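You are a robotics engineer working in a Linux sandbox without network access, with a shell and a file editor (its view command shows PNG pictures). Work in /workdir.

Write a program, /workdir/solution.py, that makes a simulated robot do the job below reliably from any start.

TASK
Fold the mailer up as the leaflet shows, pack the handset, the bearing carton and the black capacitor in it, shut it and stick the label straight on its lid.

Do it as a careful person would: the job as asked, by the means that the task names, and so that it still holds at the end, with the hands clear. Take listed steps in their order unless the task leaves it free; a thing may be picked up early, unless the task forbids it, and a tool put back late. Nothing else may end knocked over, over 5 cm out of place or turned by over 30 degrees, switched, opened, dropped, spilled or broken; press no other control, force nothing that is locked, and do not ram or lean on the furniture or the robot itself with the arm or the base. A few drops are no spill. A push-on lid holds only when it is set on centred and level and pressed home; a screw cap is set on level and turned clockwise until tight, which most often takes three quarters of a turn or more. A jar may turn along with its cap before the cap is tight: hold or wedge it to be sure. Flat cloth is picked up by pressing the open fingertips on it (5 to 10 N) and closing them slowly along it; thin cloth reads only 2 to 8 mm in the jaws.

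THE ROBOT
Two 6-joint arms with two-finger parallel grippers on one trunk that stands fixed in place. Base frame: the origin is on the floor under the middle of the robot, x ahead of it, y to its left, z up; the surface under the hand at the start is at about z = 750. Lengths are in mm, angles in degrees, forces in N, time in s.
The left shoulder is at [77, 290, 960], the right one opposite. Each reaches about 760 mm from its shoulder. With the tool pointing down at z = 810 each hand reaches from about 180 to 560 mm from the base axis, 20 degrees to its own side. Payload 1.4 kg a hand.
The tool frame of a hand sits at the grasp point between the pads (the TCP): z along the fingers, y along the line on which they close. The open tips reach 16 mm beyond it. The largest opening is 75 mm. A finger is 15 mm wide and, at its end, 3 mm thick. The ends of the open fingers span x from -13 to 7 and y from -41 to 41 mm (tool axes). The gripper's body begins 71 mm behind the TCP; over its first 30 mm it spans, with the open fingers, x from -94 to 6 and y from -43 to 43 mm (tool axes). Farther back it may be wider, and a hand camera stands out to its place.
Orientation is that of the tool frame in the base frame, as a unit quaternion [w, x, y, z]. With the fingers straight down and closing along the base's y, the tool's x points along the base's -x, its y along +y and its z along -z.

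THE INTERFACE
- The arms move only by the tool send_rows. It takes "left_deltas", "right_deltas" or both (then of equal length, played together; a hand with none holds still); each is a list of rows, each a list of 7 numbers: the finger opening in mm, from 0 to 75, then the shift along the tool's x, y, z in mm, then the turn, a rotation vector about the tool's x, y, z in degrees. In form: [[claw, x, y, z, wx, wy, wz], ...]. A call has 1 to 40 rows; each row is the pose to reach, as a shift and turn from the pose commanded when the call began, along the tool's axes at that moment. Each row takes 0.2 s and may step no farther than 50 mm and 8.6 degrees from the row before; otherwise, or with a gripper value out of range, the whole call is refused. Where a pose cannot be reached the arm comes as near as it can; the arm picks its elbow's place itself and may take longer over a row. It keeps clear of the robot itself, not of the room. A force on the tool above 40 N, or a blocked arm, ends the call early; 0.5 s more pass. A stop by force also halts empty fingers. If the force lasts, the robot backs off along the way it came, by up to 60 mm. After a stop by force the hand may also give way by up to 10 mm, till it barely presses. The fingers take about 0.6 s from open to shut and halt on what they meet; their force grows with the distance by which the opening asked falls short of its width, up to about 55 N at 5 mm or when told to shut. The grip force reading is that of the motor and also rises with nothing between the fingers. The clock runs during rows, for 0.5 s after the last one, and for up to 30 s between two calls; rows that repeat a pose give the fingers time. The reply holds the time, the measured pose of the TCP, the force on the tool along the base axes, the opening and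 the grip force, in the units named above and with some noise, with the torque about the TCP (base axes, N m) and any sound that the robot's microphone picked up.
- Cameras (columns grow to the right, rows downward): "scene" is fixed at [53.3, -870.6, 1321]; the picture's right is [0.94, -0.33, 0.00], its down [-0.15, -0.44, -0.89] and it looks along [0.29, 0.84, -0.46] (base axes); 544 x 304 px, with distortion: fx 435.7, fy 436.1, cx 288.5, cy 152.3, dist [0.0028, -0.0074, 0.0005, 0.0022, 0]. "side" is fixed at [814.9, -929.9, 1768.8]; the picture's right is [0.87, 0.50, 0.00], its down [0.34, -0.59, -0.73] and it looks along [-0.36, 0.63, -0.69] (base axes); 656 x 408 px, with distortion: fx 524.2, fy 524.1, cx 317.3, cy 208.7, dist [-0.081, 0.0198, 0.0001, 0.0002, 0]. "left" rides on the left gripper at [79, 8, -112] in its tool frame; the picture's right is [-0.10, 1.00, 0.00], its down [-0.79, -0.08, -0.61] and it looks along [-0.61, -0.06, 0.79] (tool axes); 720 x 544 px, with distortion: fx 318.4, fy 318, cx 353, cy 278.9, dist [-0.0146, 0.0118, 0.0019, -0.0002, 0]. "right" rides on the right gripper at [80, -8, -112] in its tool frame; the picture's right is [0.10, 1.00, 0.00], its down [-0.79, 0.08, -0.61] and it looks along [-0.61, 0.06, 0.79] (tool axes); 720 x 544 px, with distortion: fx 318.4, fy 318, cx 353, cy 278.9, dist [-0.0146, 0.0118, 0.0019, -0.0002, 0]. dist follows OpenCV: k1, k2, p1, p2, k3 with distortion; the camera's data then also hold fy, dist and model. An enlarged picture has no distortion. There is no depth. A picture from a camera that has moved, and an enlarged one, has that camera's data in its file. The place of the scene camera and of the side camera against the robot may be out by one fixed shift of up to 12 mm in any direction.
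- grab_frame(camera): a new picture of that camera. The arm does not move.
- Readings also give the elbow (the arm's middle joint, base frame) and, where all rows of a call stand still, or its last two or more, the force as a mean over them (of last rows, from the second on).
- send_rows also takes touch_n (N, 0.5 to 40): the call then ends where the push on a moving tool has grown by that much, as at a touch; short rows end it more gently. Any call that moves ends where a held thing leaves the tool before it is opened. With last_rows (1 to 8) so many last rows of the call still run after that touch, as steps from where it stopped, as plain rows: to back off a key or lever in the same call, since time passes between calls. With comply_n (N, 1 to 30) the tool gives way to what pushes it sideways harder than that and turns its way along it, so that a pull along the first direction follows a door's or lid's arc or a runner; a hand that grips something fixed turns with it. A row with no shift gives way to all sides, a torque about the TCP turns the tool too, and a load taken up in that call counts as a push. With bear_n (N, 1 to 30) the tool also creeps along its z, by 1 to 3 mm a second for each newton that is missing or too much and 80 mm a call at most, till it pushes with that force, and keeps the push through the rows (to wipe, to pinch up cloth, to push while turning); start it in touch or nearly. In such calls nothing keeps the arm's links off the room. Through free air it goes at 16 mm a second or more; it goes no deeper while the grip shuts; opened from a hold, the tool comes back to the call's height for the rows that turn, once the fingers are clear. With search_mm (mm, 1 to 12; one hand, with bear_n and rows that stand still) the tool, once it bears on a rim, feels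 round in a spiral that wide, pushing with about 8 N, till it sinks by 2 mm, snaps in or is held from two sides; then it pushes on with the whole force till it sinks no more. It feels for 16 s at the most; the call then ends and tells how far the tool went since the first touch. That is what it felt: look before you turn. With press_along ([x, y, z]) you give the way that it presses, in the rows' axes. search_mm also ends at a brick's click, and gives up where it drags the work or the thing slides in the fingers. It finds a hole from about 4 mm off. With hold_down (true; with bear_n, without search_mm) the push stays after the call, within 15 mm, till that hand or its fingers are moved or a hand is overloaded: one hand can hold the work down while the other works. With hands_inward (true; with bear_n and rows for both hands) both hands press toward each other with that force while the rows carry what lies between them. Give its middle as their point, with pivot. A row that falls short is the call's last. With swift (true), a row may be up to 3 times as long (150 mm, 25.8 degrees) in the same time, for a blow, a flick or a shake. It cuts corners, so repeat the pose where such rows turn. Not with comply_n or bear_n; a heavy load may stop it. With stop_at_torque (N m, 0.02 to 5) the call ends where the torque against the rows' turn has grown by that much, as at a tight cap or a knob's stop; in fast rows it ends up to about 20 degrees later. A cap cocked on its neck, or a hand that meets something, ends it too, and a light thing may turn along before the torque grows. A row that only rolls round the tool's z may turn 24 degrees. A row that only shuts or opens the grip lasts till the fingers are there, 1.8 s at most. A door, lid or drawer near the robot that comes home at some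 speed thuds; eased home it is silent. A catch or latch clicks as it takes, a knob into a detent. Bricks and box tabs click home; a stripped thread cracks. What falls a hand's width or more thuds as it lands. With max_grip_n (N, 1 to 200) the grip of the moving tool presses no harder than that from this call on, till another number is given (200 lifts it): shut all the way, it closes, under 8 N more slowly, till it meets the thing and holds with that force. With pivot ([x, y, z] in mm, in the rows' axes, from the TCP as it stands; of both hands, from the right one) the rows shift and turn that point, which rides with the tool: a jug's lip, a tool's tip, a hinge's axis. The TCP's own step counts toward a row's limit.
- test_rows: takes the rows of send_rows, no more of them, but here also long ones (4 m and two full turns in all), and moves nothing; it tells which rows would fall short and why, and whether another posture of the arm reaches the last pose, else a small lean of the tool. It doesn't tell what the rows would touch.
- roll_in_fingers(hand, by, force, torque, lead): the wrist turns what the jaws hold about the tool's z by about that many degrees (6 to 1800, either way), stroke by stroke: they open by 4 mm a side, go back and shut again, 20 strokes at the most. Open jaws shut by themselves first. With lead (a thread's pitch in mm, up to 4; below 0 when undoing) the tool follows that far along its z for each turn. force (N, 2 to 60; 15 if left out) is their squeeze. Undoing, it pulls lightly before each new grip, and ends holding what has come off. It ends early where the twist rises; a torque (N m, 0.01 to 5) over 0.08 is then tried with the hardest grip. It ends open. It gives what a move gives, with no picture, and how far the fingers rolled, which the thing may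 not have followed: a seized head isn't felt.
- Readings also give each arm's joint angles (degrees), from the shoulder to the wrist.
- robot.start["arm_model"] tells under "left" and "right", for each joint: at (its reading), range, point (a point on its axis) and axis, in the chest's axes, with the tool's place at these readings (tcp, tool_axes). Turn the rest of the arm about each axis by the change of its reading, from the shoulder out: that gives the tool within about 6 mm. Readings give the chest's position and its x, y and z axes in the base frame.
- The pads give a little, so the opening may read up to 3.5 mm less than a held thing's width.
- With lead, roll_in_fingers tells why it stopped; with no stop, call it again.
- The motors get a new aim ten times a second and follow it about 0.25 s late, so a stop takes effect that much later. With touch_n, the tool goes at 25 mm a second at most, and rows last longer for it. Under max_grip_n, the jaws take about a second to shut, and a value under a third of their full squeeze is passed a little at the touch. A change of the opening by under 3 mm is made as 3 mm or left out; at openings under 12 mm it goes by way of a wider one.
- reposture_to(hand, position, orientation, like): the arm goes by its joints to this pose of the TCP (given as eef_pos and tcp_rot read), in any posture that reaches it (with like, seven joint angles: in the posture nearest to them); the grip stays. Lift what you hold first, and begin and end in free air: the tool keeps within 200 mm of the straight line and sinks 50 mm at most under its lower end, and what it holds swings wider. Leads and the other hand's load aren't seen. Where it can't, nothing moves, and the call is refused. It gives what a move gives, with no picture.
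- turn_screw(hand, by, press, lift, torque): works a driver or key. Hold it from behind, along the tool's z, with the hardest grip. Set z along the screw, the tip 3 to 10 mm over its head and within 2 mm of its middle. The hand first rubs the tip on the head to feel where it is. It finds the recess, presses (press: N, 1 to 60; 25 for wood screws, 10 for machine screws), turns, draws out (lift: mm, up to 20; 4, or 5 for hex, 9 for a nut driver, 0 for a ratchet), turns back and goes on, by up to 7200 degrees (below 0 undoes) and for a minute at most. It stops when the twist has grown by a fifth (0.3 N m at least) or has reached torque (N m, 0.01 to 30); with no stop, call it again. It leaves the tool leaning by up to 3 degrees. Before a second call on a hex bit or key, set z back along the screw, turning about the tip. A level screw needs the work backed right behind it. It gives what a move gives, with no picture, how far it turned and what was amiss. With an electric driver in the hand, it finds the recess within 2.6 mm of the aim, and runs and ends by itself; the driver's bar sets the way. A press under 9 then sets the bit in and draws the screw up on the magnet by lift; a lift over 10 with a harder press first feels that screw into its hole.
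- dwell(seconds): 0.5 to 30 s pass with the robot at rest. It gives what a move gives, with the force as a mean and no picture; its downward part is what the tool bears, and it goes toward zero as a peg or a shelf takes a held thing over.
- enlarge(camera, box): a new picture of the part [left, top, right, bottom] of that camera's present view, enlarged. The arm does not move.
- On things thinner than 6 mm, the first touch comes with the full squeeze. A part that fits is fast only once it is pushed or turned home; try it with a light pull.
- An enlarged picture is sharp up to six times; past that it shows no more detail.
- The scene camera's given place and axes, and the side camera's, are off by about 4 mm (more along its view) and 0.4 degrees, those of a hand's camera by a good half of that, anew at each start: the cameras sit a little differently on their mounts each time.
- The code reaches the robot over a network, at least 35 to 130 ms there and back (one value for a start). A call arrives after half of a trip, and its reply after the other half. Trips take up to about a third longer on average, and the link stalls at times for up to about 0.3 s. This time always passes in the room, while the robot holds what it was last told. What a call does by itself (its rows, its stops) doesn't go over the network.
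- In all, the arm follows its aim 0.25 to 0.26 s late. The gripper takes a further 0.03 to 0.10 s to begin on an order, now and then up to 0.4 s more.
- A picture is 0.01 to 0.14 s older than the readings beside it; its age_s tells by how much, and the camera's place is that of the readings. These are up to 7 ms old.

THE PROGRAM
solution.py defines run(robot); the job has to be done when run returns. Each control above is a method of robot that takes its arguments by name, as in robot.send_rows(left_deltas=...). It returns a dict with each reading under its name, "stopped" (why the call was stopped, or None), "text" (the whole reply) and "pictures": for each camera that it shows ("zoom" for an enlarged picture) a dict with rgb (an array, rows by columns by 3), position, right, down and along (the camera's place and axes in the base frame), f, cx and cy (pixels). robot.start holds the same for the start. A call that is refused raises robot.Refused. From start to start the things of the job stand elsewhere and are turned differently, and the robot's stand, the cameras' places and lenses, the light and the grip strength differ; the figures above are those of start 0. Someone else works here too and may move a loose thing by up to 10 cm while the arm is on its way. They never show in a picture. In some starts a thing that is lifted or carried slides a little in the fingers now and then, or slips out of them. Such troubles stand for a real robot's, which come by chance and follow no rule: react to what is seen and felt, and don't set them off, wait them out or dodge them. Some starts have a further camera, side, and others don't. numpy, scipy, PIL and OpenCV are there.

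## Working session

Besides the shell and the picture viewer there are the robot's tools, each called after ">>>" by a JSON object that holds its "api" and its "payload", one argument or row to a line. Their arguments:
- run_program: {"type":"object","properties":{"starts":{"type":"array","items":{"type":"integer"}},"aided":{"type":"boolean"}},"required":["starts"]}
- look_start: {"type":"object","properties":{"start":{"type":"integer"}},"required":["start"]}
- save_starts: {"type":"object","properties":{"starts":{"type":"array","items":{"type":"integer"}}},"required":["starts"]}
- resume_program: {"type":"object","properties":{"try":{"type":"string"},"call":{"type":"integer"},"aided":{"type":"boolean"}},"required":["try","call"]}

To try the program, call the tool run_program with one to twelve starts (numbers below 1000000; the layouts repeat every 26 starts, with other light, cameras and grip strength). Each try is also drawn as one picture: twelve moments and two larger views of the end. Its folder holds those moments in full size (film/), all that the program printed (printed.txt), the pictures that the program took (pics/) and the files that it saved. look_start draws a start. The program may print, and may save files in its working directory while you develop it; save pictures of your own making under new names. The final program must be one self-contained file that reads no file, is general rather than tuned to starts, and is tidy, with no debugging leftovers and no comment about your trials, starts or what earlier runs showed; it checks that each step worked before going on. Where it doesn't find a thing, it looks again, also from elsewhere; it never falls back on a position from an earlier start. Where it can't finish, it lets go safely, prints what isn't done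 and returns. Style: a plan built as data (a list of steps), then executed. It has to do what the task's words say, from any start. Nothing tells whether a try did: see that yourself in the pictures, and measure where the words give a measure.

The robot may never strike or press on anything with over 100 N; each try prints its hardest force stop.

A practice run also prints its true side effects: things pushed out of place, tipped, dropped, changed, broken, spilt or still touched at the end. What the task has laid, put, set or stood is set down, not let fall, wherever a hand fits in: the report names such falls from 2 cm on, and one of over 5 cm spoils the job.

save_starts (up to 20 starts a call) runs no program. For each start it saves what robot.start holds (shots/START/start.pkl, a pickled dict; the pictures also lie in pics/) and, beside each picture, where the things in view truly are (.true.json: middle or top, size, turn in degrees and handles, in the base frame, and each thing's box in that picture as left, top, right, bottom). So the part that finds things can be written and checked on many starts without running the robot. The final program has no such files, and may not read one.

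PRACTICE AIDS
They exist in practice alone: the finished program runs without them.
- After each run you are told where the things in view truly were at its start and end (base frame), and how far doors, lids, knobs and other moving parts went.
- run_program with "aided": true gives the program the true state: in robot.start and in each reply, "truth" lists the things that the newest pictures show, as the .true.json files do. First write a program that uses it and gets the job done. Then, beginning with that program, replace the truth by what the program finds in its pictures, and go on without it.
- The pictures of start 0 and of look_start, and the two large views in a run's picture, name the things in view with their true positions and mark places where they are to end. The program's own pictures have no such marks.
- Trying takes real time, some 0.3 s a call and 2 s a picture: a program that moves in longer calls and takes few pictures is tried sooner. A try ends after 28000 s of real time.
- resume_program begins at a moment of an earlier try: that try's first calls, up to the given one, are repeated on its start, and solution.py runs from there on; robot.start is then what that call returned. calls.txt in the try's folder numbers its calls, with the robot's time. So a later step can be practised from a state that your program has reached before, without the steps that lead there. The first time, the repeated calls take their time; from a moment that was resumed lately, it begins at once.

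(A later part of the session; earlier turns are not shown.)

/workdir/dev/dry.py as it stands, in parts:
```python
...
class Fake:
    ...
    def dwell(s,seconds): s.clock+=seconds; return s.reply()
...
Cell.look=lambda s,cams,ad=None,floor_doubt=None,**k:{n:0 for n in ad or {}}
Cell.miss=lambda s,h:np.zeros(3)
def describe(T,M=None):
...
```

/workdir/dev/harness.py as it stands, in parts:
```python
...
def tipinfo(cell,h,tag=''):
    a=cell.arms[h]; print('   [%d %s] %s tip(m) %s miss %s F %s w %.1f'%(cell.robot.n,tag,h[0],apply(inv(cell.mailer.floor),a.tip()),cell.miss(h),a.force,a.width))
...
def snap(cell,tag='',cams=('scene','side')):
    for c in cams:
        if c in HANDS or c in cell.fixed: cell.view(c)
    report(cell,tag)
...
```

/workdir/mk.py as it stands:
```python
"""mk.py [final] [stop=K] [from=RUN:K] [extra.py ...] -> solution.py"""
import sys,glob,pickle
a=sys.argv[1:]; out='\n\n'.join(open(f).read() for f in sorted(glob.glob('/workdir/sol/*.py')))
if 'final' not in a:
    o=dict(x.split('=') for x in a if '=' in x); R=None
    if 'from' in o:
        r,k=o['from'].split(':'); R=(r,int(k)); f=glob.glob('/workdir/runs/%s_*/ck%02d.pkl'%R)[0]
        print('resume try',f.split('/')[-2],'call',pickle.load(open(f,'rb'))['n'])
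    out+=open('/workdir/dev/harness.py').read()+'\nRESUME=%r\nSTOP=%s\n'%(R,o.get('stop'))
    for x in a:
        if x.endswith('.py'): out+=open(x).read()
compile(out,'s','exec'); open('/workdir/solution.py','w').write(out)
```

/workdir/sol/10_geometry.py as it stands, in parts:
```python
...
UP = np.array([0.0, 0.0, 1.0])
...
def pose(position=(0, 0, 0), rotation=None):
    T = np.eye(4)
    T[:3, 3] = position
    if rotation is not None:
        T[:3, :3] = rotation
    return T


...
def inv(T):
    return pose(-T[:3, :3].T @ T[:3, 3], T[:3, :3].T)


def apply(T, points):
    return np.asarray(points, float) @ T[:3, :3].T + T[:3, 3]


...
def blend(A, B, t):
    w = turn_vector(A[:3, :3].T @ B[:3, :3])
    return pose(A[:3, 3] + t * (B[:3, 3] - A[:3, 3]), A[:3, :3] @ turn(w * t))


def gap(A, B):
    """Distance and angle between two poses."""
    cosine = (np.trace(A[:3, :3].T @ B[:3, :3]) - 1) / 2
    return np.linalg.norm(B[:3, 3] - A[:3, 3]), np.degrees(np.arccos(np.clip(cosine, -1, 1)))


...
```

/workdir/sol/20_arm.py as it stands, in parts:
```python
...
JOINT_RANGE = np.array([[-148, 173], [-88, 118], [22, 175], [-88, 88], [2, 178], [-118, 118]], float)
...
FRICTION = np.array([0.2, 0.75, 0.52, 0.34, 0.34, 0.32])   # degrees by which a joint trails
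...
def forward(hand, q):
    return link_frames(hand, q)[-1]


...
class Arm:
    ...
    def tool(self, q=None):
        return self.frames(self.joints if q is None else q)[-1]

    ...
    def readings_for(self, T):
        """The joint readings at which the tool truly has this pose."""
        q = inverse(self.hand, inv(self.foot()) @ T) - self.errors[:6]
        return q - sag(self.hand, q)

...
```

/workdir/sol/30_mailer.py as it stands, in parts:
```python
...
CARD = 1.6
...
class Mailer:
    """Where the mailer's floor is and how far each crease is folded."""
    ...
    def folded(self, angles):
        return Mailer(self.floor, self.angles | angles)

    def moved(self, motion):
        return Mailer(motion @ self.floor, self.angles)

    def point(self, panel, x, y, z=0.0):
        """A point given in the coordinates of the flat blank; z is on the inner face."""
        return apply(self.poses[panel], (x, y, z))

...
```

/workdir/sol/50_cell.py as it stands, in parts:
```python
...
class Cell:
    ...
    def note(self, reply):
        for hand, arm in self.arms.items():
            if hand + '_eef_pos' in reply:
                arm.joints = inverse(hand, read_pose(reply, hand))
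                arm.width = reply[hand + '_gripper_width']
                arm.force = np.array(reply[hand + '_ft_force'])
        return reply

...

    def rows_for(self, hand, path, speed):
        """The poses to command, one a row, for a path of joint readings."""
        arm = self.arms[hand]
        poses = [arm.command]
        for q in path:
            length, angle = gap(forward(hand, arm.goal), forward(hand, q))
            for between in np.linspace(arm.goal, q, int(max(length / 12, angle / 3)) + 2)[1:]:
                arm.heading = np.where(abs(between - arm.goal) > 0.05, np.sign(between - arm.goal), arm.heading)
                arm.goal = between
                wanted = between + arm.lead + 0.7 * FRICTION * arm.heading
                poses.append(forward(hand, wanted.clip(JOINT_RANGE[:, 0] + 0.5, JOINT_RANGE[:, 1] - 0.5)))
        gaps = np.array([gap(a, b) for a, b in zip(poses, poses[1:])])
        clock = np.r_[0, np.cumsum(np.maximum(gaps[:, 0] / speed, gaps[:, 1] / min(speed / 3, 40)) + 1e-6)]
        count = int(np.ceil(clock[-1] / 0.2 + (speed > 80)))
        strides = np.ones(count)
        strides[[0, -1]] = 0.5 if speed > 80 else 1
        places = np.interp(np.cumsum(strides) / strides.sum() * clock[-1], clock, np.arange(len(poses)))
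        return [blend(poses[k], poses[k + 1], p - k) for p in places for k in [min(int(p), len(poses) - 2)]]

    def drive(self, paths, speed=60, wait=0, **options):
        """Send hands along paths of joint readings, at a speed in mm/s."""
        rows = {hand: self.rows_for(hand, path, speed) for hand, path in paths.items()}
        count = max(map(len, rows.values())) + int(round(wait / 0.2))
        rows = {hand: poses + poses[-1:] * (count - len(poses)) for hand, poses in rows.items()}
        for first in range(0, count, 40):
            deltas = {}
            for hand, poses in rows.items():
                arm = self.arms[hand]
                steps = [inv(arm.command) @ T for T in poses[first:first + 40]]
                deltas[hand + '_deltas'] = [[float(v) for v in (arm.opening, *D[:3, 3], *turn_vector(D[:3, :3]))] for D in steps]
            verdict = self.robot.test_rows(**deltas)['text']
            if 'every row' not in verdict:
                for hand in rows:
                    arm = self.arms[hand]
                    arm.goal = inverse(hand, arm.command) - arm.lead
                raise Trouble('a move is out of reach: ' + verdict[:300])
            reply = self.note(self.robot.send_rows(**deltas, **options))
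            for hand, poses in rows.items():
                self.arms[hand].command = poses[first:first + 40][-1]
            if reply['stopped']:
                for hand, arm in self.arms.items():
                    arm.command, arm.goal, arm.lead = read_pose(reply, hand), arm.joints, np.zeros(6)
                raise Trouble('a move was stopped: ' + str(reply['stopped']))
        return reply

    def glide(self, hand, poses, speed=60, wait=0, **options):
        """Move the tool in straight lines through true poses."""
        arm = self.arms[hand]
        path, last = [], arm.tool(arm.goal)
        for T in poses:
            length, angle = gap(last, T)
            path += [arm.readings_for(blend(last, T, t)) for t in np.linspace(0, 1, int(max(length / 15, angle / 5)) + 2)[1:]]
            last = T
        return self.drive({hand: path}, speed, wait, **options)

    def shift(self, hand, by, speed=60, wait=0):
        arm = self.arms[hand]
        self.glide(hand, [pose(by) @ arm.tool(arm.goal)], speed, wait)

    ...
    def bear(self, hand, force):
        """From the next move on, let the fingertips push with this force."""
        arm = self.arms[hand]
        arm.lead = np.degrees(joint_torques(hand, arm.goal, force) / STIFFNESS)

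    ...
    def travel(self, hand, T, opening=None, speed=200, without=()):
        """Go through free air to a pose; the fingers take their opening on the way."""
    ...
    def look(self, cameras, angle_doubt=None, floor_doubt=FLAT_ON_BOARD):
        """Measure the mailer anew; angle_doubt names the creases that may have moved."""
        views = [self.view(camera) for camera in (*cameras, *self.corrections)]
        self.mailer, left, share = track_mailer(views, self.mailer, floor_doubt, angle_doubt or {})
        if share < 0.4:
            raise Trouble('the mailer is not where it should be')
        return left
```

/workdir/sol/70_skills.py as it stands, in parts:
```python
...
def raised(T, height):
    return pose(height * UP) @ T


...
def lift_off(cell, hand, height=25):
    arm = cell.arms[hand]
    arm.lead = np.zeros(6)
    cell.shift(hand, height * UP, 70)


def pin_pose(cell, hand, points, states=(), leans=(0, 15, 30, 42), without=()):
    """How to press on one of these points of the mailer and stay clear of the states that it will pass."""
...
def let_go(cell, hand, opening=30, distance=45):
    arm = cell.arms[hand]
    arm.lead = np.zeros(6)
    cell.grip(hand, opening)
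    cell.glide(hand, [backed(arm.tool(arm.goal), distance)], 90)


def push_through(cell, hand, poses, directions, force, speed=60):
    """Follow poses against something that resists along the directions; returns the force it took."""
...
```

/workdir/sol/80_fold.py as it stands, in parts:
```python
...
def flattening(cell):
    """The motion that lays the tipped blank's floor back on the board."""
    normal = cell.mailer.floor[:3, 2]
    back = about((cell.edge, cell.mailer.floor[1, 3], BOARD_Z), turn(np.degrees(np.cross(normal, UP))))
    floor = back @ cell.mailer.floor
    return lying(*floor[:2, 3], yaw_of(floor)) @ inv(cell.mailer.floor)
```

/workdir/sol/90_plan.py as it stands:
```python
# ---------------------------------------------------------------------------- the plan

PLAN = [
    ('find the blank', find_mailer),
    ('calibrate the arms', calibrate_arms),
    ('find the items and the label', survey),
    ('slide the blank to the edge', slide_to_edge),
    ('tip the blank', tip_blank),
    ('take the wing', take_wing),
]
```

```bash
cd /workdir && python3 - <<'E'
s=open('sol/50_cell.py').read()
a=s.index("    def rows_for("); b=s.index("        for first in range(0, count, 40):")
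s=s[:a]+'''    def commands_for(self, hand, path, speed):
        """The poses to command along a path of joint readings, and the time at each."""
        arm = self.arms[hand]
        poses = [arm.command]
        for q in path:
            length, angle = gap(forward(hand, arm.goal), forward(hand, q))
            for between in np.linspace(arm.goal, q, int(max(length / 12, angle / 3)) + 2)[1:]:
                arm.heading = np.where(abs(between - arm.goal) > 0.05, np.sign(between - arm.goal), arm.heading)
                arm.goal = between
                wanted = between + arm.lead + 0.7 * FRICTION * arm.heading
                poses.append(forward(hand, wanted.clip(JOINT_RANGE[:, 0] + 0.5, JOINT_RANGE[:, 1] - 0.5)))
        gaps = np.array([gap(a, b) for a, b in zip(poses, poses[1:])])
        return poses, np.r_[0, np.cumsum(np.maximum(gaps[:, 0] / speed, gaps[:, 1] / min(speed / 3, 40)) + 1e-6)]

    def drive(self, paths, speed=60, wait=0, **options):
        """Send hands together along paths of joint readings, at a speed in mm/s."""
        commands = {hand: self.commands_for(hand, path, speed) for hand, path in paths.items()}
        strides = np.ones(int(np.ceil(max(clock[-1] for _, clock in commands.values()) / 0.2)) + (speed > 80))
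        strides[[0, -1]] = 0.5 if speed > 80 else 1
        progress = np.r_[np.cumsum(strides) / strides.sum(), np.ones(round(wait / 0.2))]
        rows, count = {}, len(progress)
        for hand, (poses, clock) in commands.items():
            places = np.interp(progress * clock[-1], clock, np.arange(len(poses)))
            rows[hand] = [blend(poses[k], poses[k + 1], p - k) for p in places for k in [min(int(p), len(poses) - 2)]]
'''+s[b:]
a=s.index("    def glide("); b=s.index("    def shift(")
s=s[:a]+'''    def path_through(self, hand, poses):
        """Joint readings along straight lines through true poses."""
        arm = self.arms[hand]
        path, last = [], arm.tool(arm.goal)
        for T in poses:
            length, angle = gap(last, T)
            shares = np.linspace(0, 1, int(max(length / 15, angle / 5)) + 2)[1:]
            path += [arm.readings_for(blend(last, T, share)) for share in shares]
            last = T
        return path

    def glide(self, hand, poses, speed=60, wait=0, **options):
        return self.drive({hand: self.path_through(hand, poses)}, speed, wait, **options)

    def wait(self, seconds):
        self.note(self.robot.dwell(seconds=seconds))

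'''+s[b:]
open('sol/50_cell.py','w').write(s)
E
cat >> sol/80_fold.py <<'E'


def bend_back_wall(cell):
    """Press the floor down and swing the wing up, so that the lid stays raised."""
    lift_off(cell, 'right')
    high = cell.mailer
    flat = high.moved(flattening(cell))
    hold = inv(high.poses['left wing']) @ cell.arms['left'].tool()
    states = [Mailer(blend(high.floor, flat.floor, t), {'back': 32 * t}) for t in (0.33, 0.67, 1)]
    swung = [flat.folded({'back': angle}) for angle in (42, 52, 60)]
    cell.mailer = states[-1]
    T = pin_pose(cell, 'right', [flat.point('floor', 15, y, CARD / 2) for y in (0, -25)], [swung[-1]])
    cell.mailer = high
    presses = [pose(apply(state.floor @ inv(flat.floor), T[:3, 3]), T[:3, :3]) for state in (high, *states)]
    cell.travel('right', raised(presses[0], 25), 0)
    cell.glide('right', presses[:1])
    cell.bear('right', -8 * UP)
    cell.drive({'right': cell.path_through('right', presses[1:]),
                'left': cell.path_through('left', [state.poses['left wing'] @ hold for state in states])}, 30)
    cell.bear('right', -18 * UP)
    cell.glide('right', [T], 40)
    cell.mailer = states[-1]
    snap(cell, 'pinned', ('scene', 'side', 'right')); tipinfo(cell, 'left'); tipinfo(cell, 'right')
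    force = 3
    for state in swung:
        force = push_through(cell, 'left', [state.poses['left wing'] @ hold], [state.poses['lid'][:3, 2]], force)
        cell.mailer = state
        snap(cell, 'force %.1f' % force, ('side',)); tipinfo(cell, 'left'); tipinfo(cell, 'right')
    cell.wait(3)
    relaxed = [flat.folded({'back': angle}) for angle in (48, 36)]
    cell.arms['left'].lead = np.zeros(6)
    cell.glide('left', [state.poses['left wing'] @ hold for state in relaxed])
    let_go(cell, 'left')
    cell.mailer = relaxed[-1]
    cell.look(['left'], {'back': 10, 'lid': 5, 'left wing': 5})
E
sed -i "s/    ('take the wing', take_wing),/    ('take the wing', take_wing),\n    ('bend the back wall', bend_back_wall),/" sol/90_plan.py
sed -i 's/^Cell.miss=/snap=tipinfo=lambda *a,**k:0\nCell.miss=/' dev/dry.py
python3 dev/dry.py 3 6 0 4; python3 mk.py
```

```text
   3 slide the blank to the edge
     r h90 l15 s-60 r20 m44 | h90 l15 s-60 r12 m49 | h90 l15 s-60 r12 m50 | h90 l15 s-60 r12 m48
     l h-90 l15 s-30 r25 m34 | h-90 l15 s-30 r13 m34
   4 tip the blank
     r h180 l34 s-90 r14 m31 | h180 l34 s-90 r12 m36 | h180 l34 s-90 r12 m36
   5 take the wing
     l h-95 l67 s72 r23 m22 | h-95 l67 s72 r16 m24 | h-91 l73 s58 r26 m22 | h-85 l79 s33 r27 m24
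   6 bend the back wall
     r h90 l15 s-30 r24 m58 | h90 l15 s-30 r13 m57 | h90 l15 s-30 r13 m57
0 ok t75 cpu 4 [296.7 -85.9 762.8] -12
   3 slide the blank to the edge
     r h90 l15 s-60 r20 m28 | h90 l15 s-60 r12 m32 | h90 l15 s-60 r12 m34 | h90 l15 s-60 r12 m49
     l h-120 l15 s30 r24 m33 | h-120 l15 s30 r13 m38
   4 tip the blank
     r h90 l12 s-0 r25 m58 | h90 l12 s-0 r13 m59 | h90 l12 s-0 r13 m59
   5 take the wing
     l h-76 l73 s72 r20 m20 | h-76 l73 s72 r10 m23 | h-75 l82 s62 r8 m19 | h-74 l94 s40 r7 m7
   6 bend the back wall
     r h90 l15 s-30 r24 m39 | h90 l15 s-30 r13 m43 | h90 l15 s-30 r13 m43
4 ok t77 cpu 3 [396.7  14.1 762.8] -12
```

>>> {"api": "run_program", "payload": {
  "starts": [4],
  "aided": true
}}

```text
start 4: the program ran to its end; ended at 121 s after 134 calls; force stops 0; side effects: post box front is still touched; picture: runs/026_start4/film.png
truly, at the start (base frame, mm): mailer middle [437.0, 10.0, 763.0], turned -90.0 degrees; handset middle [420.0, 396.0, 770.0], turned -44.0 degrees; mailer inside top [441.0, 10.0, 764.0], turned -90.0 degrees; bearing carton middle [320.0, 214.0, 770.0], turned 106.0 degrees; black capacitor middle [486.0, 304.0, 771.0], turned -36.0 degrees; label middle [477.0, -310.0, 837.0], turned -90.0 degrees; mailer right front ear middle [352.0, -98.0, 763.0], turned to -0.0 degrees (shut 90.0, open 0.0); mailer front wall middle [350.0, 10.0, 763.0], turned to 0.0 degrees (shut 90.0, open 0.0); mailer left front ear middle [352.0, 118.0, 763.0], turned to -0.0 degrees (shut 90.0, open 0.0); mailer left inner wall middle [437.0, 193.0, 763.0], turned to -0.0 degrees (shut 90.0, open 0.0); mailer left wall top middle [437.0, 160.0, 763.0], turned to -0.0 degrees (shut 90.0,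 open 0.0); mailer left outer wall middle [437.0, 127.0, 763.0], turned to 0.0 degrees (shut 90.0, open 0.0); mailer right outer wall middle [437.0, -107.0, 763.0], turned to 0.0 degrees (shut 90.0, open 0.0); mailer right wall top middle [437.0, -140.0, 763.0], turned to -0.0 degrees (shut 90.0, open 0.0); mailer right inner wall middle [437.0, -173.0, 763.0], turned to -0.0 degrees (shut 90.0, open 0.0); mailer left back ear middle [522.0, 118.0, 763.0], turned to 0.0 degrees (shut 90.0, open 0.0)
truly, at the end (base frame, mm): mailer middle [387.0, 16.0, 787.0], turned -102.0 degrees; handset middle [420.0, 396.0, 770.0], turned -44.0 degrees; mailer inside top [390.0, 15.0, 789.0], turned -102.0 degrees; bearing carton middle [320.0, 214.0, 770.0], turned 106.0 degrees; black capacitor middle [486.0, 304.0, 771.0], turned -36.0 degrees; label middle [477.0, -310.0, 837.0], turned -90.0 degrees; mailer right front ear middle [285.0, -72.0, 758.0], turned to 0.0 degrees (shut 90.0, open 0.0); mailer front wall middle [305.0, 34.0, 765.0], turned to -4.5 degrees (shut 90.0, open 0.0); mailer right outer wall middle [363.0, -99.0, 780.0], turned to 0.3 degrees (shut 90.0, open 0.0); mailer right wall top middle [356.0, -131.0, 778.0], turned to 0.0 degrees (shut 90.0, open 0.0); mailer left back ear middle [490.0, 103.0, 814.0], turned to 0.0 degrees (shut 90.0, open 0.0); mailer right inner wall middle [350.0, -163.0, 776.0], turned to 0.0 degrees (shut 90.0, open 0.0); mailer left lid wing middle [573.0, 77.0, 832.0], turned to 0.0 degrees (shut 90.0, open 0.0); mailer left wall top middle [417.0, 162.0, 797.0], turned to -0.0 degrees (shut 90.0, open 0.0); mailer left inner wall middle [424.0, 194.0, 800.0], turned to 0.0 degrees (shut 90.0, open 0.0); mailer left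 outer wall middle [411.0, 130.0, 795.0], turned to -0.0 degrees (shut 90.0, open 0.0)
truly, parts that move: mailer right front ear turns from 90 (shut) to 0 (open) degrees: -0 at the start, -0 to -0 on the way, 0 at the end; mailer front wall turns from 90 (shut) to 0 (open) degrees: 0 at the start, -4.6 to 0 on the way, -4.5 at the end; mailer left front ear turns from 90 (shut) to 0 (open) degrees: -0 at the start, -0 to -0 on the way, 0 at the end; mailer left inner wall turns from 90 (shut) to 0 (open) degrees: -0 at the start, -0 to -0 on the way, 0 at the end; mailer left wall top turns from 90 (shut) to 0 (open) degrees: -0 at the start, -0 to -0 on the way, -0 at the end; mailer left outer wall turns from 90 (shut) to 0 (open) degrees: 0 at the start, 0 to 0 on the way, -0 at the end; mailer right outer wall turns from 90 (shut) to 0 (open) degrees: 0 at the start, 0 to 0.3 on the way, 0.3 at the end; mailer right wall top turns from 90 (shut) to 0 (open) degrees: -0 at the start, -0 to -0 on the way, 0 at the end
== 0 find the blank (call 0)
   [0 t0 real 0 cpu 0] M [440.    0.  762.8] yaw 0.0 (true [437.  10. 763.] 0 tilt 0) 
== 1 calibrate the arms (call 0)
   [52 t58 real 70 cpu 4] M [430.8   8.  762.8] yaw -0.0 (true [430.8   8.  763. ] -0 tilt 0) 
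== 2 find the items and the label (call 52)
   [68 t72 real 16 cpu 1] M [430.8   8.  762.8] yaw -0.0 (true [430.8   8.  763. ] -0 tilt 0) 
== 3 slide the blank to the edge (call 68)
   [107 t104 real 74 cpu 2] M [384.9  13.  762.8] yaw -12.4 (true [384.8  13.  763. ] -12 tilt 0) 
== 4 tip the blank (call 107)
   [130 t119 real 21 cpu 1] M [381.3  12.6 787.8] yaw -12.6 (true [380.8  14.  787. ] -12 tilt 14) front 0/-4
== 5 take the wing (call 130)
FAILED Trouble('the left hand has no room for its work')
                         ~~~~~~~~~~~^^^^^^^^^^^^^^^^^^^^^^^^^^^^^^^^^^^^^^^^^^^^^^^^^^^^^^^^^^^^^^^^^^^^^
                                     ^^^^^^^^^^^^^^^^^^^^^^^^^^^^^^^^^^^^^^^^^^^^
    return cell.choose(hand, grips, place, scenes, opening, penalties=penalties)
  File "solution.py", line 866, in choose

   [134 t119 fail] M [381.3  12.6 787.8] yaw -12.6 (true [380.8  14.  787. ] -12 tilt 14) front 0/-4
```

```bash
cd /workdir && wc -l sol/*.py dev/*.py mk.py && cat sol/00*.py sol/10_geometry.py sol/20_arm.py sol/30_mailer.py
```

```text
   137 sol/10_geometry.py
   175 sol/20_arm.py
   116 sol/30_mailer.py
   323 sol/40_vision.py
   306 sol/50_cell.py
   110 sol/60_survey.py
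   137 sol/70_skills.py
   207 sol/80_fold.py
    11 sol/90_plan.py
    18 dev/arm0.py
    19 dev/col.py
    62 dev/dry.py
    31 dev/ff.py
    15 dev/geo.py
    82 dev/harness.py
    20 dev/kin1.py
    34 dev/kin2.py
    24 dev/kin3.py
     7 dev/lg.py
    36 dev/lib.py
    14 dev/mont.py
    53 dev/pnp.py
    22 dev/rect.py
     7 dev/shots.py
    27 dev/stiff.py
    13 dev/summ.py
     8 dev/t1.py
    25 dev/t2.py
    14 dev/t3.py
    12 dev/v.py
    12 mk.py
  2077 total
"""Fold the mailer, pack it, shut it and label it.

The arms are first calibrated against the flat blank. Every crease is then folded well past
its place, so that it springs back to where it belongs and no hand has to hold it there.
Lengths are in mm, angles in degrees, forces in N; a pose is a 4 x 4 matrix in the base frame.
"""
from functools import lru_cache
from itertools import product

import cv2
import numpy as np
from scipy.ndimage import map_coordinates
from scipy.optimize import least_squares
from scipy.spatial import ConvexHull
from scipy.spatial.transform import Rotation


class Trouble(Exception):
    """A step did not work."""


# ---------------------------------------------------------------------------- geometry

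DOWN = np.diag([-1.0, 1.0, -1.0])
UP = np.array([0.0, 0.0, 1.0])


def rx(deg):
    c, s = np.cos(np.radians(deg)), np.sin(np.radians(deg))
    return np.array([[1, 0, 0], [0, c, -s], [0, s, c]])


def ry(deg):
    c, s = np.cos(np.radians(deg)), np.sin(np.radians(deg))
    return np.array([[c, 0, s], [0, 1, 0], [-s, 0, c]])


def rz(deg):
    c, s = np.cos(np.radians(deg)), np.sin(np.radians(deg))
    return np.array([[c, -s, 0], [s, c, 0], [0, 0, 1]])


def turn(vector):
    return cv2.Rodrigues(np.radians(np.asarray(vector, float)))[0]


def turn_vector(matrix):
    return Rotation.from_matrix(matrix).as_rotvec(degrees=True)


def unit(v):
    return np.asarray(v, float) / np.linalg.norm(v)


def wrap(deg, period=360):
    return (deg + period / 2) % period - period / 2


def pose(position=(0, 0, 0), rotation=None):
    T = np.eye(4)
    T[:3, 3] = position
    if rotation is not None:
        T[:3, :3] = rotation
    return T


def about(point, rotation):
    """The motion that turns about a point."""
    return pose(np.asarray(point, float) - rotation @ point, rotation)


def inv(T):
    return pose(-T[:3, :3].T @ T[:3, 3], T[:3, :3].T)


def apply(T, points):
    return np.asarray(points, float) @ T[:3, :3].T + T[:3, 3]


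def yaw_of(T):
    return np.degrees(np.arctan2(T[1, 0], T[0, 0]))


def blend(A, B, t):
    w = turn_vector(A[:3, :3].T @ B[:3, :3])
    return pose(A[:3, 3] + t * (B[:3, 3] - A[:3, 3]), A[:3, :3] @ turn(w * t))


def gap(A, B):
    """Distance and angle between two poses."""
    cosine = (np.trace(A[:3, :3].T @ B[:3, :3]) - 1) / 2
    return np.linalg.norm(B[:3, 3] - A[:3, 3]), np.degrees(np.arccos(np.clip(cosine, -1, 1)))


def aim(heading, lean, spin):
    """Fingers that lean from straight down toward a heading, spun about their own axis."""
    return rz(heading) @ ry(-lean) @ rz(spin) @ DOWN


def corners(xs, ys, zs):
    return np.array(list(product(xs, ys, zs)), float)


def spaced(a, b, step):
    return np.linspace(a, b, int(np.ceil(np.linalg.norm(np.subtract(b, a)) / step)) + 1)


def block_cloud(xs, ys, zs, step):
    """Points on the faces of a block."""
    points = corners(spaced(*xs, step), spaced(*ys, step), spaced(*zs, step))
    return points[(np.isclose(points, points.min(0)) | np.isclose(points, points.max(0))).any(1)]


def inside(outline, points):
    """Which of the 2-d points lie in the polygon."""
    a, b = outline[:, None, :], np.roll(outline, -1, 0)[:, None, :]
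    x, y = points[:, 0], points[:, 1]
    dy = b[..., 1] - a[..., 1]
    cross = a[..., 0] + (y - a[..., 1]) * (b[..., 0] - a[..., 0]) / np.where(dy == 0, 1e-9, dy)
    return (((a[..., 1] > y) != (b[..., 1] > y)) & (x < cross)).sum(0) % 2 == 1


def climb(score, start, steps, halvings):
    """Pattern search for the highest score."""
    best, steps = np.array(start, float), np.array(steps, float)
    top = score(best)
    for _ in range(halvings):
        for _ in range(8):
            before = top
            for step in np.vstack([np.diag(steps), -np.diag(steps)]):
                value = score(best + step)
                if value > top:
                    best, top = best + step, value
            if top == before:
                break
        steps = steps / 2
    return best, top
# ---------------------------------------------------------------------------- the arms' build

HANDS = ('left', 'right')
SIGN = {'left': 1, 'right': -1}
OTHER = {'left': 'right', 'right': 'left'}
JOINT_RANGE = np.array([[-148, 173], [-88, 118], [22, 175], [-88, 88], [2, 178], [-118, 118]], float)
STIFFNESS = np.array([80, 80, 80, 30, 15, 10.0])           # N m per radian
FRICTION = np.array([0.2, 0.75, 0.52, 0.34, 0.34, 0.32])   # degrees by which a joint trails
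SAG = np.array([0, 0.04, 0.12, 0.4, 0.3, 0.2])             # degrees per N m that no reading shows
MASSES = ((1.47, (0, 0, 132)), (0.98, (125, 0, 55)), (0.47, (0, 0, -40)), (0.4, (0, 0, -20)), (0.7, (-40, 0, -100)))
TIP = np.array([-1.0, 0.0, 14.0])
FINGER = ((0, 12.6, 3), (40, 43, 8), (53, 53, 13), (71, 99, 21), (87, 99, 25))   # height, width, thickness


def link_frames(hand, q):
    """Frames of the turret, upper arm, forearm, wrist link, roll motor and tool."""
    s = SIGN[hand]
    turret = pose((60, 300 * s, 960), rz(-s * q[0]))
    upper = turret @ pose((20, 0, 0), ry(q[1]))
    fore = upper @ pose((0, 0, 264), ry(q[2] - 90))
    wrist = fore @ pose((245, 0, 60), ry(q[3] - 90))
    motor = wrist @ pose((0, 0, -74), rx(s * (q[4] - 90)))
    tool = motor @ pose(rotation=rz(s * q[5])) @ pose((-44, 0, -166.3), DOWN)
    return turret, upper, fore, wrist, motor, tool


def forward(hand, q):
    return link_frames(hand, q)[-1]


def inverse(hand, T):
    """Joint angles for a tool pose; the elbow is stretched where the pose is too far away."""
    s = SIGN[hand]
    w = apply(T, (-44, 0, -166.3)) - (60, 300 * s, 960)
    yaw = np.degrees(np.arctan2(w[1], w[0]))
    M = rz(-yaw) @ T[:3, :3] @ DOWN
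    pitch = np.arctan2(M[0, 2], M[2, 2])
    side = np.degrees(np.arcsin(min(1, max(-1, -M[1, 2]))))
    roll = np.degrees(np.arctan2(M[1, 0], M[1, 1]))
    r = np.hypot(w[0], w[1]) - 20 + 74 * np.sin(pitch)
    z = w[2] + 74 * np.cos(pitch)
    fore = np.hypot(245, 60)
    c = min(1, max(-1, (r * r + z * z - 264 ** 2 - fore ** 2) / (2 * 264 * fore)))
    bend = np.arccos(c)
    q2 = np.degrees(np.arctan2(r, z) - np.arctan2(fore * np.sin(bend), 264 + fore * c))
    q3 = np.degrees(bend + np.arctan2(60, 245))
    return np.array([-s * yaw, q2, q3, 180 + np.degrees(pitch) - q2 - q3, 90 + s * side, s * roll])


def read_pose(reading, hand):
    w, x, y, z = reading[hand + '_tcp_rot']
    return pose(reading[hand + '_eef_pos'], Rotation.from_quat([x, y, z, w]).as_matrix())


def at(point, rotation, tip=TIP):
    """The tool pose that has the fingertips at a point."""
    return pose(np.asarray(point, float) - rotation @ tip, rotation)


def joint_margin(q):
    return min((q - JOINT_RANGE[:, 0]).min(), (JOINT_RANGE[:, 1] - q).min())


def joint_axes(hand, frames):
    """Direction of, and a point on, each joint's axis."""
    turret, upper, fore, wrist, motor, _ = frames
    s = SIGN[hand]
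    axes = [-s * UP, upper[:3, 1], fore[:3, 1], wrist[:3, 1], s * motor[:3, 0], s * motor[:3, 2]]
    return np.array(axes), np.array([F[:3, 3] for F in (turret, upper, fore, wrist, motor, motor)])


def joint_torques(hand, q, force):
    """What each joint must give, in N m, for the fingertips to push with a force."""
    frames = link_frames(hand, q)
    axes, origins = joint_axes(hand, frames)
    return (np.cross(apply(frames[-1], TIP) - origins, force) * axes).sum(1) / 1000


def sag(hand, q):
    """How far the arm's own weight bends each joint."""
    frames = link_frames(hand, q)
    axes, origins = joint_axes(hand, frames)
    mass = np.array([0] + [m for m, _ in MASSES])
    centres = np.array([(0, 0, 0)] + [apply(F, c) for F, (_, c) in zip(frames[1:], MASSES)])
    arms = np.triu(np.ones((6, 6))) * mass
    levers = arms @ centres - arms.sum(1)[:, None] * origins
    return SAG * 9.81e-3 * (levers[:, 0] * axes[:, 1] - levers[:, 1] * axes[:, 0])


class Shape:
    """A union of convex parts."""

    def __init__(self, parts):
        hulls = [np.unique(ConvexHull(part).equations.round(4), axis=0) for part in parts]
        self.parts = parts
        self.planes = np.vstack(hulls).astype(np.float32)
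        self.starts = np.cumsum([0] + [len(hull) for hull in hulls[:-1]])
        self.vertices = np.vstack(parts)
        self.cloud = np.unique(np.vstack([
            spaced(part[i], part[j], 14) for part in parts for face in ConvexHull(part).simplices
            for i, j in zip(face, np.roll(face, 1))]) // 9 * 9 + 4.5, axis=0)

    def distances(self, points):
        beyond = self.planes[:, :3] @ points.T.astype(np.float32) + self.planes[:, 3:]
        return np.maximum.reduceat(beyond, self.starts).min(0)


@lru_cache(maxsize=None)
def hand_shape(opening):
    """The gripper with its camera, in the tool frame."""
    parts = []
    for s in (1, -1):
        cuts = [corners((5 - width, 5), (s * opening / 2, s * (opening / 2 + thick)), (16 - height,))
                for height, width, thick in FINGER]
        parts += [np.vstack(pair) for pair in zip(cuts, cuts[1:])]
    ring = [rz(a) @ (33, 0, 0) for a in range(0, 360, 45)]
    parts.append(corners((-94, 6), (-46, 46), (-71, -101)))
    parts.append(np.array([p + (-44, 0, z) for p in ring for z in (-101, -196)]))
    parts.append(corners((-15, 70), (-10, 10), (-104, -120)))
    parts.append(corners((62, 99), (-22, 22), (-93, -131)))
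    return Shape(parts)


def link_spheres(frames):
    """Centres of spheres of 40 mm radius that cover the wrist and the forearm."""
    fore, wrist, motor = (F[:3, 3] for F in frames[2:5])
    return np.vstack([np.linspace(motor, wrist, 3), np.linspace(wrist, fore, 7)[1:]])


class Arm:
    """One arm: how its readings err, what it was told and where it is."""

    def __init__(self, hand):
        self.hand = hand
        self.errors = np.zeros(17)      # joint zeros, foot shift, foot tilt, camera shift, camera turn
        self.mount = np.eye(4)
        self.joints = np.zeros(6)
        self.command = np.eye(4)
        self.goal = np.zeros(6)
        self.lead = np.zeros(6)
        self.heading = np.zeros(6)
        self.opening = 75.0
        self.width = 75.0
        self.force = np.zeros(3)

    def foot(self):
        tilt = rx(self.errors[9]) @ ry(self.errors[10])
        return pose(self.errors[6:9]) @ about((60, 300 * SIGN[self.hand], 900), tilt)

    def frames(self, q):
        """True link frames at these readings."""
        foot = self.foot()
        return [foot @ F for F in link_frames(self.hand, q + self.errors[:6] + sag(self.hand, q))]

    def tool(self, q=None):
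        return self.frames(self.joints if q is None else q)[-1]

    def tip(self):
        return apply(self.tool(), TIP)

    def camera(self, q=None):
        return self.tool(q) @ pose(self.errors[11:14]) @ self.mount @ pose(rotation=turn(self.errors[14:17]))

    def readings_for(self, T):
        """The joint readings at which the tool truly has this pose."""
        q = inverse(self.hand, inv(self.foot()) @ T) - self.errors[:6]
        return q - sag(self.hand, q)

    def shape(self, opening=None):
        return hand_shape(int(np.ceil((self.opening if opening is None else opening) / 5) * 5))

    def cloud(self, q=None):
        frames = self.frames(self.joints if q is None else q)
        shell = corners((-23, 23), (-23, 23), (-23, 23))
        return np.vstack([apply(frames[-1], self.shape().cloud)] + [shell + c for c in link_spheres(frames)])
# ---------------------------------------------------------------------------- the mailer's build

BOARD_Z = 762.0
CARD = 1.6
SIDES = {'left': 1, 'right': -1}


def mirrored(points):
    return [(x, -y) for x, y in points[::-1]]


def build_panels():
    """The flat blank, x toward the lid: name -> (parent, point on the crease, fold axis, outline)."""
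    notch = [(-118 + 10.5 * np.sin(a), -10.5 * np.cos(a)) for a in np.linspace(0, np.pi, 7)]
    corner = [(263 + 22 * np.sin(a), 51 + 22 * np.cos(a)) for a in np.linspace(0, np.pi / 2, 5)]
    ear = [(58, 83.3), (58.2, 131), (62.1, 135), (101, 135), (114.8, 110.6), (116.4, 83.3)]
    wing = [(121, 77.5), (121.7, 86.4), (125.6, 96), (131.3, 104.1), (139, 111.8), (152.5, 121.8),
            (166.7, 130.8), (204.8, 130.8), (223.3, 77.5)]
    panels = {
        'floor': (None, (0, 0), (0, 0), [(-56, -86), (-56, 86), (56, 86), (56, -86)]),
        'front': ('floor', (-56, 0), (0, 1), [(-56, 83.3), (-56, -83.3), (-118, -83.3)] + notch + [(-118, 83.3)]),
        'back': ('floor', (56, 0), (0, -1), [(56, -83.3), (56, 83.3), (118, 83.3), (118, -83.3)]),
        'lid': ('back', (118, 0), (0, -1), [(118, -77.5), (118, 77.5), (228.3, 77.5), (228.3, -77.5)]),
        'tuck': ('lid', (228.3, 0), (0, -1), [(228.3, -73), (228.3, 73)] + corner + mirrored(corner)),
    }
    for side, s in SIDES.items():
        for name, parent, crease, outline in (
                ('front ear', 'front', 83.3, [(-x, y) for x, y in ear[::-1]]),
                ('back ear', 'back', 83.3, ear),
                ('outer', 'floor', 86, [(-57, 86), (-57, 147.6), (57, 147.6), (57, 86)]),
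                ('top', side + ' outer', 147.8, [(-53.7, 147.8), (-53.7, 152.6), (53.7, 152.6), (53.7, 147.8)]),
                ('inner', side + ' top', 152.6, [(-53.7, 152.6), (-51, 212.6), (51, 212.6), (53.7, 152.6)]),
                ('wing', 'lid', 77.5, wing)):
            panels[f'{side} {name}'] = (parent, (0, s * crease), (s, 0), outline if s > 0 else mirrored(outline))
    return {name: (parent, np.array([*point, 0.0]), np.array([*axis, 0.0]), np.array(outline, float))
            for name, (parent, point, axis, outline) in panels.items()}


PANELS = build_panels()
OUTLINES = {name: np.c_[panel[3], np.zeros(len(panel[3]))] for name, panel in PANELS.items()}
CREASES = [name for name in PANELS if name != 'floor']


def lineage(name):
    """The creases between the floor and a panel."""
    return [] if name == 'floor' else lineage(PANELS[name][0]) + [name]


@lru_cache(maxsize=None)
def panel_edges(name):
    """Points along a panel's outline and the outward direction at each."""
    outline = PANELS[name][3]
    points, outward = [], []
    for a, b in zip(outline, np.roll(outline, -1, 0)):
        count = int(np.linalg.norm(b - a) / 5)
        if count:
            normal = unit((a[1] - b[1], b[0] - a[0]))
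            if inside(outline, ((a + b) / 2 + 0.3 * normal)[None])[0]:
                normal = -normal
            points += [(*(a + (b - a) * (k + 0.5) / count), 0) for k in range(count)]
            outward += [(*normal, 0)] * count
    return np.array(points), np.array(outward)


@lru_cache(maxsize=None)
def panel_cloud(name):
    outline = PANELS[name][3]
    low, high = outline.min(0), outline.max(0)
    grid = corners(np.arange(low[0] + 6, high[0], 11), np.arange(low[1] + 6, high[1], 11), (0,)).reshape(-1, 3)
    return np.vstack([OUTLINES[name], panel_edges(name)[0], grid[inside(outline, grid)]])


class Mailer:
    """Where the mailer's floor is and how far each crease is folded."""

    def __init__(self, floor, angles=None):
        self.floor = floor
        self.angles = {name: 0.0 for name in CREASES} | (angles or {})
        self.poses = {'floor': floor}
        for name in CREASES:
            parent, point, axis, _ = PANELS[name]
            self.poses[name] = self.poses[parent] @ about(point, turn(axis * self.angles[name]))

    def folded(self, angles):
        return Mailer(self.floor, self.angles | angles)

    def moved(self, motion):
        return Mailer(motion @ self.floor, self.angles)

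    def point(self, panel, x, y, z=0.0):
        """A point given in the coordinates of the flat blank; z is on the inner face."""
        return apply(self.poses[panel], (x, y, z))

    def hinge(self, name):
        _, point, axis, _ = PANELS[name]
        return apply(self.poses[name], point), self.poses[name][:3, :3] @ axis

    def yaw(self):
        return yaw_of(self.floor)

    def cloud(self, without=()):
        return np.vstack([apply(T, panel_cloud(name)) for name, T in self.poses.items() if name not in without])

    def hits(self, eye, points):
        """How far along each sight line, as a share of the way to its point, each panel is met."""
        shares = np.full((len(PANELS), len(points)), np.inf)
        for k, (name, T) in enumerate(self.poses.items()):
            start, ends = apply(inv(T), eye), apply(inv(T), points)
            share = start[2] / (start[2] - ends[:, 2] + 1e-9)
            met = inside(PANELS[name][3], start + share[:, None] * (ends - start)) & (share > 0)
            shares[k, met] = share[met]
        return shares


def lying(x, y, yaw):
    return pose((x, y, BOARD_Z + CARD / 2), rz(yaw))cat: 'sol/00*.py': No such file or directory
```

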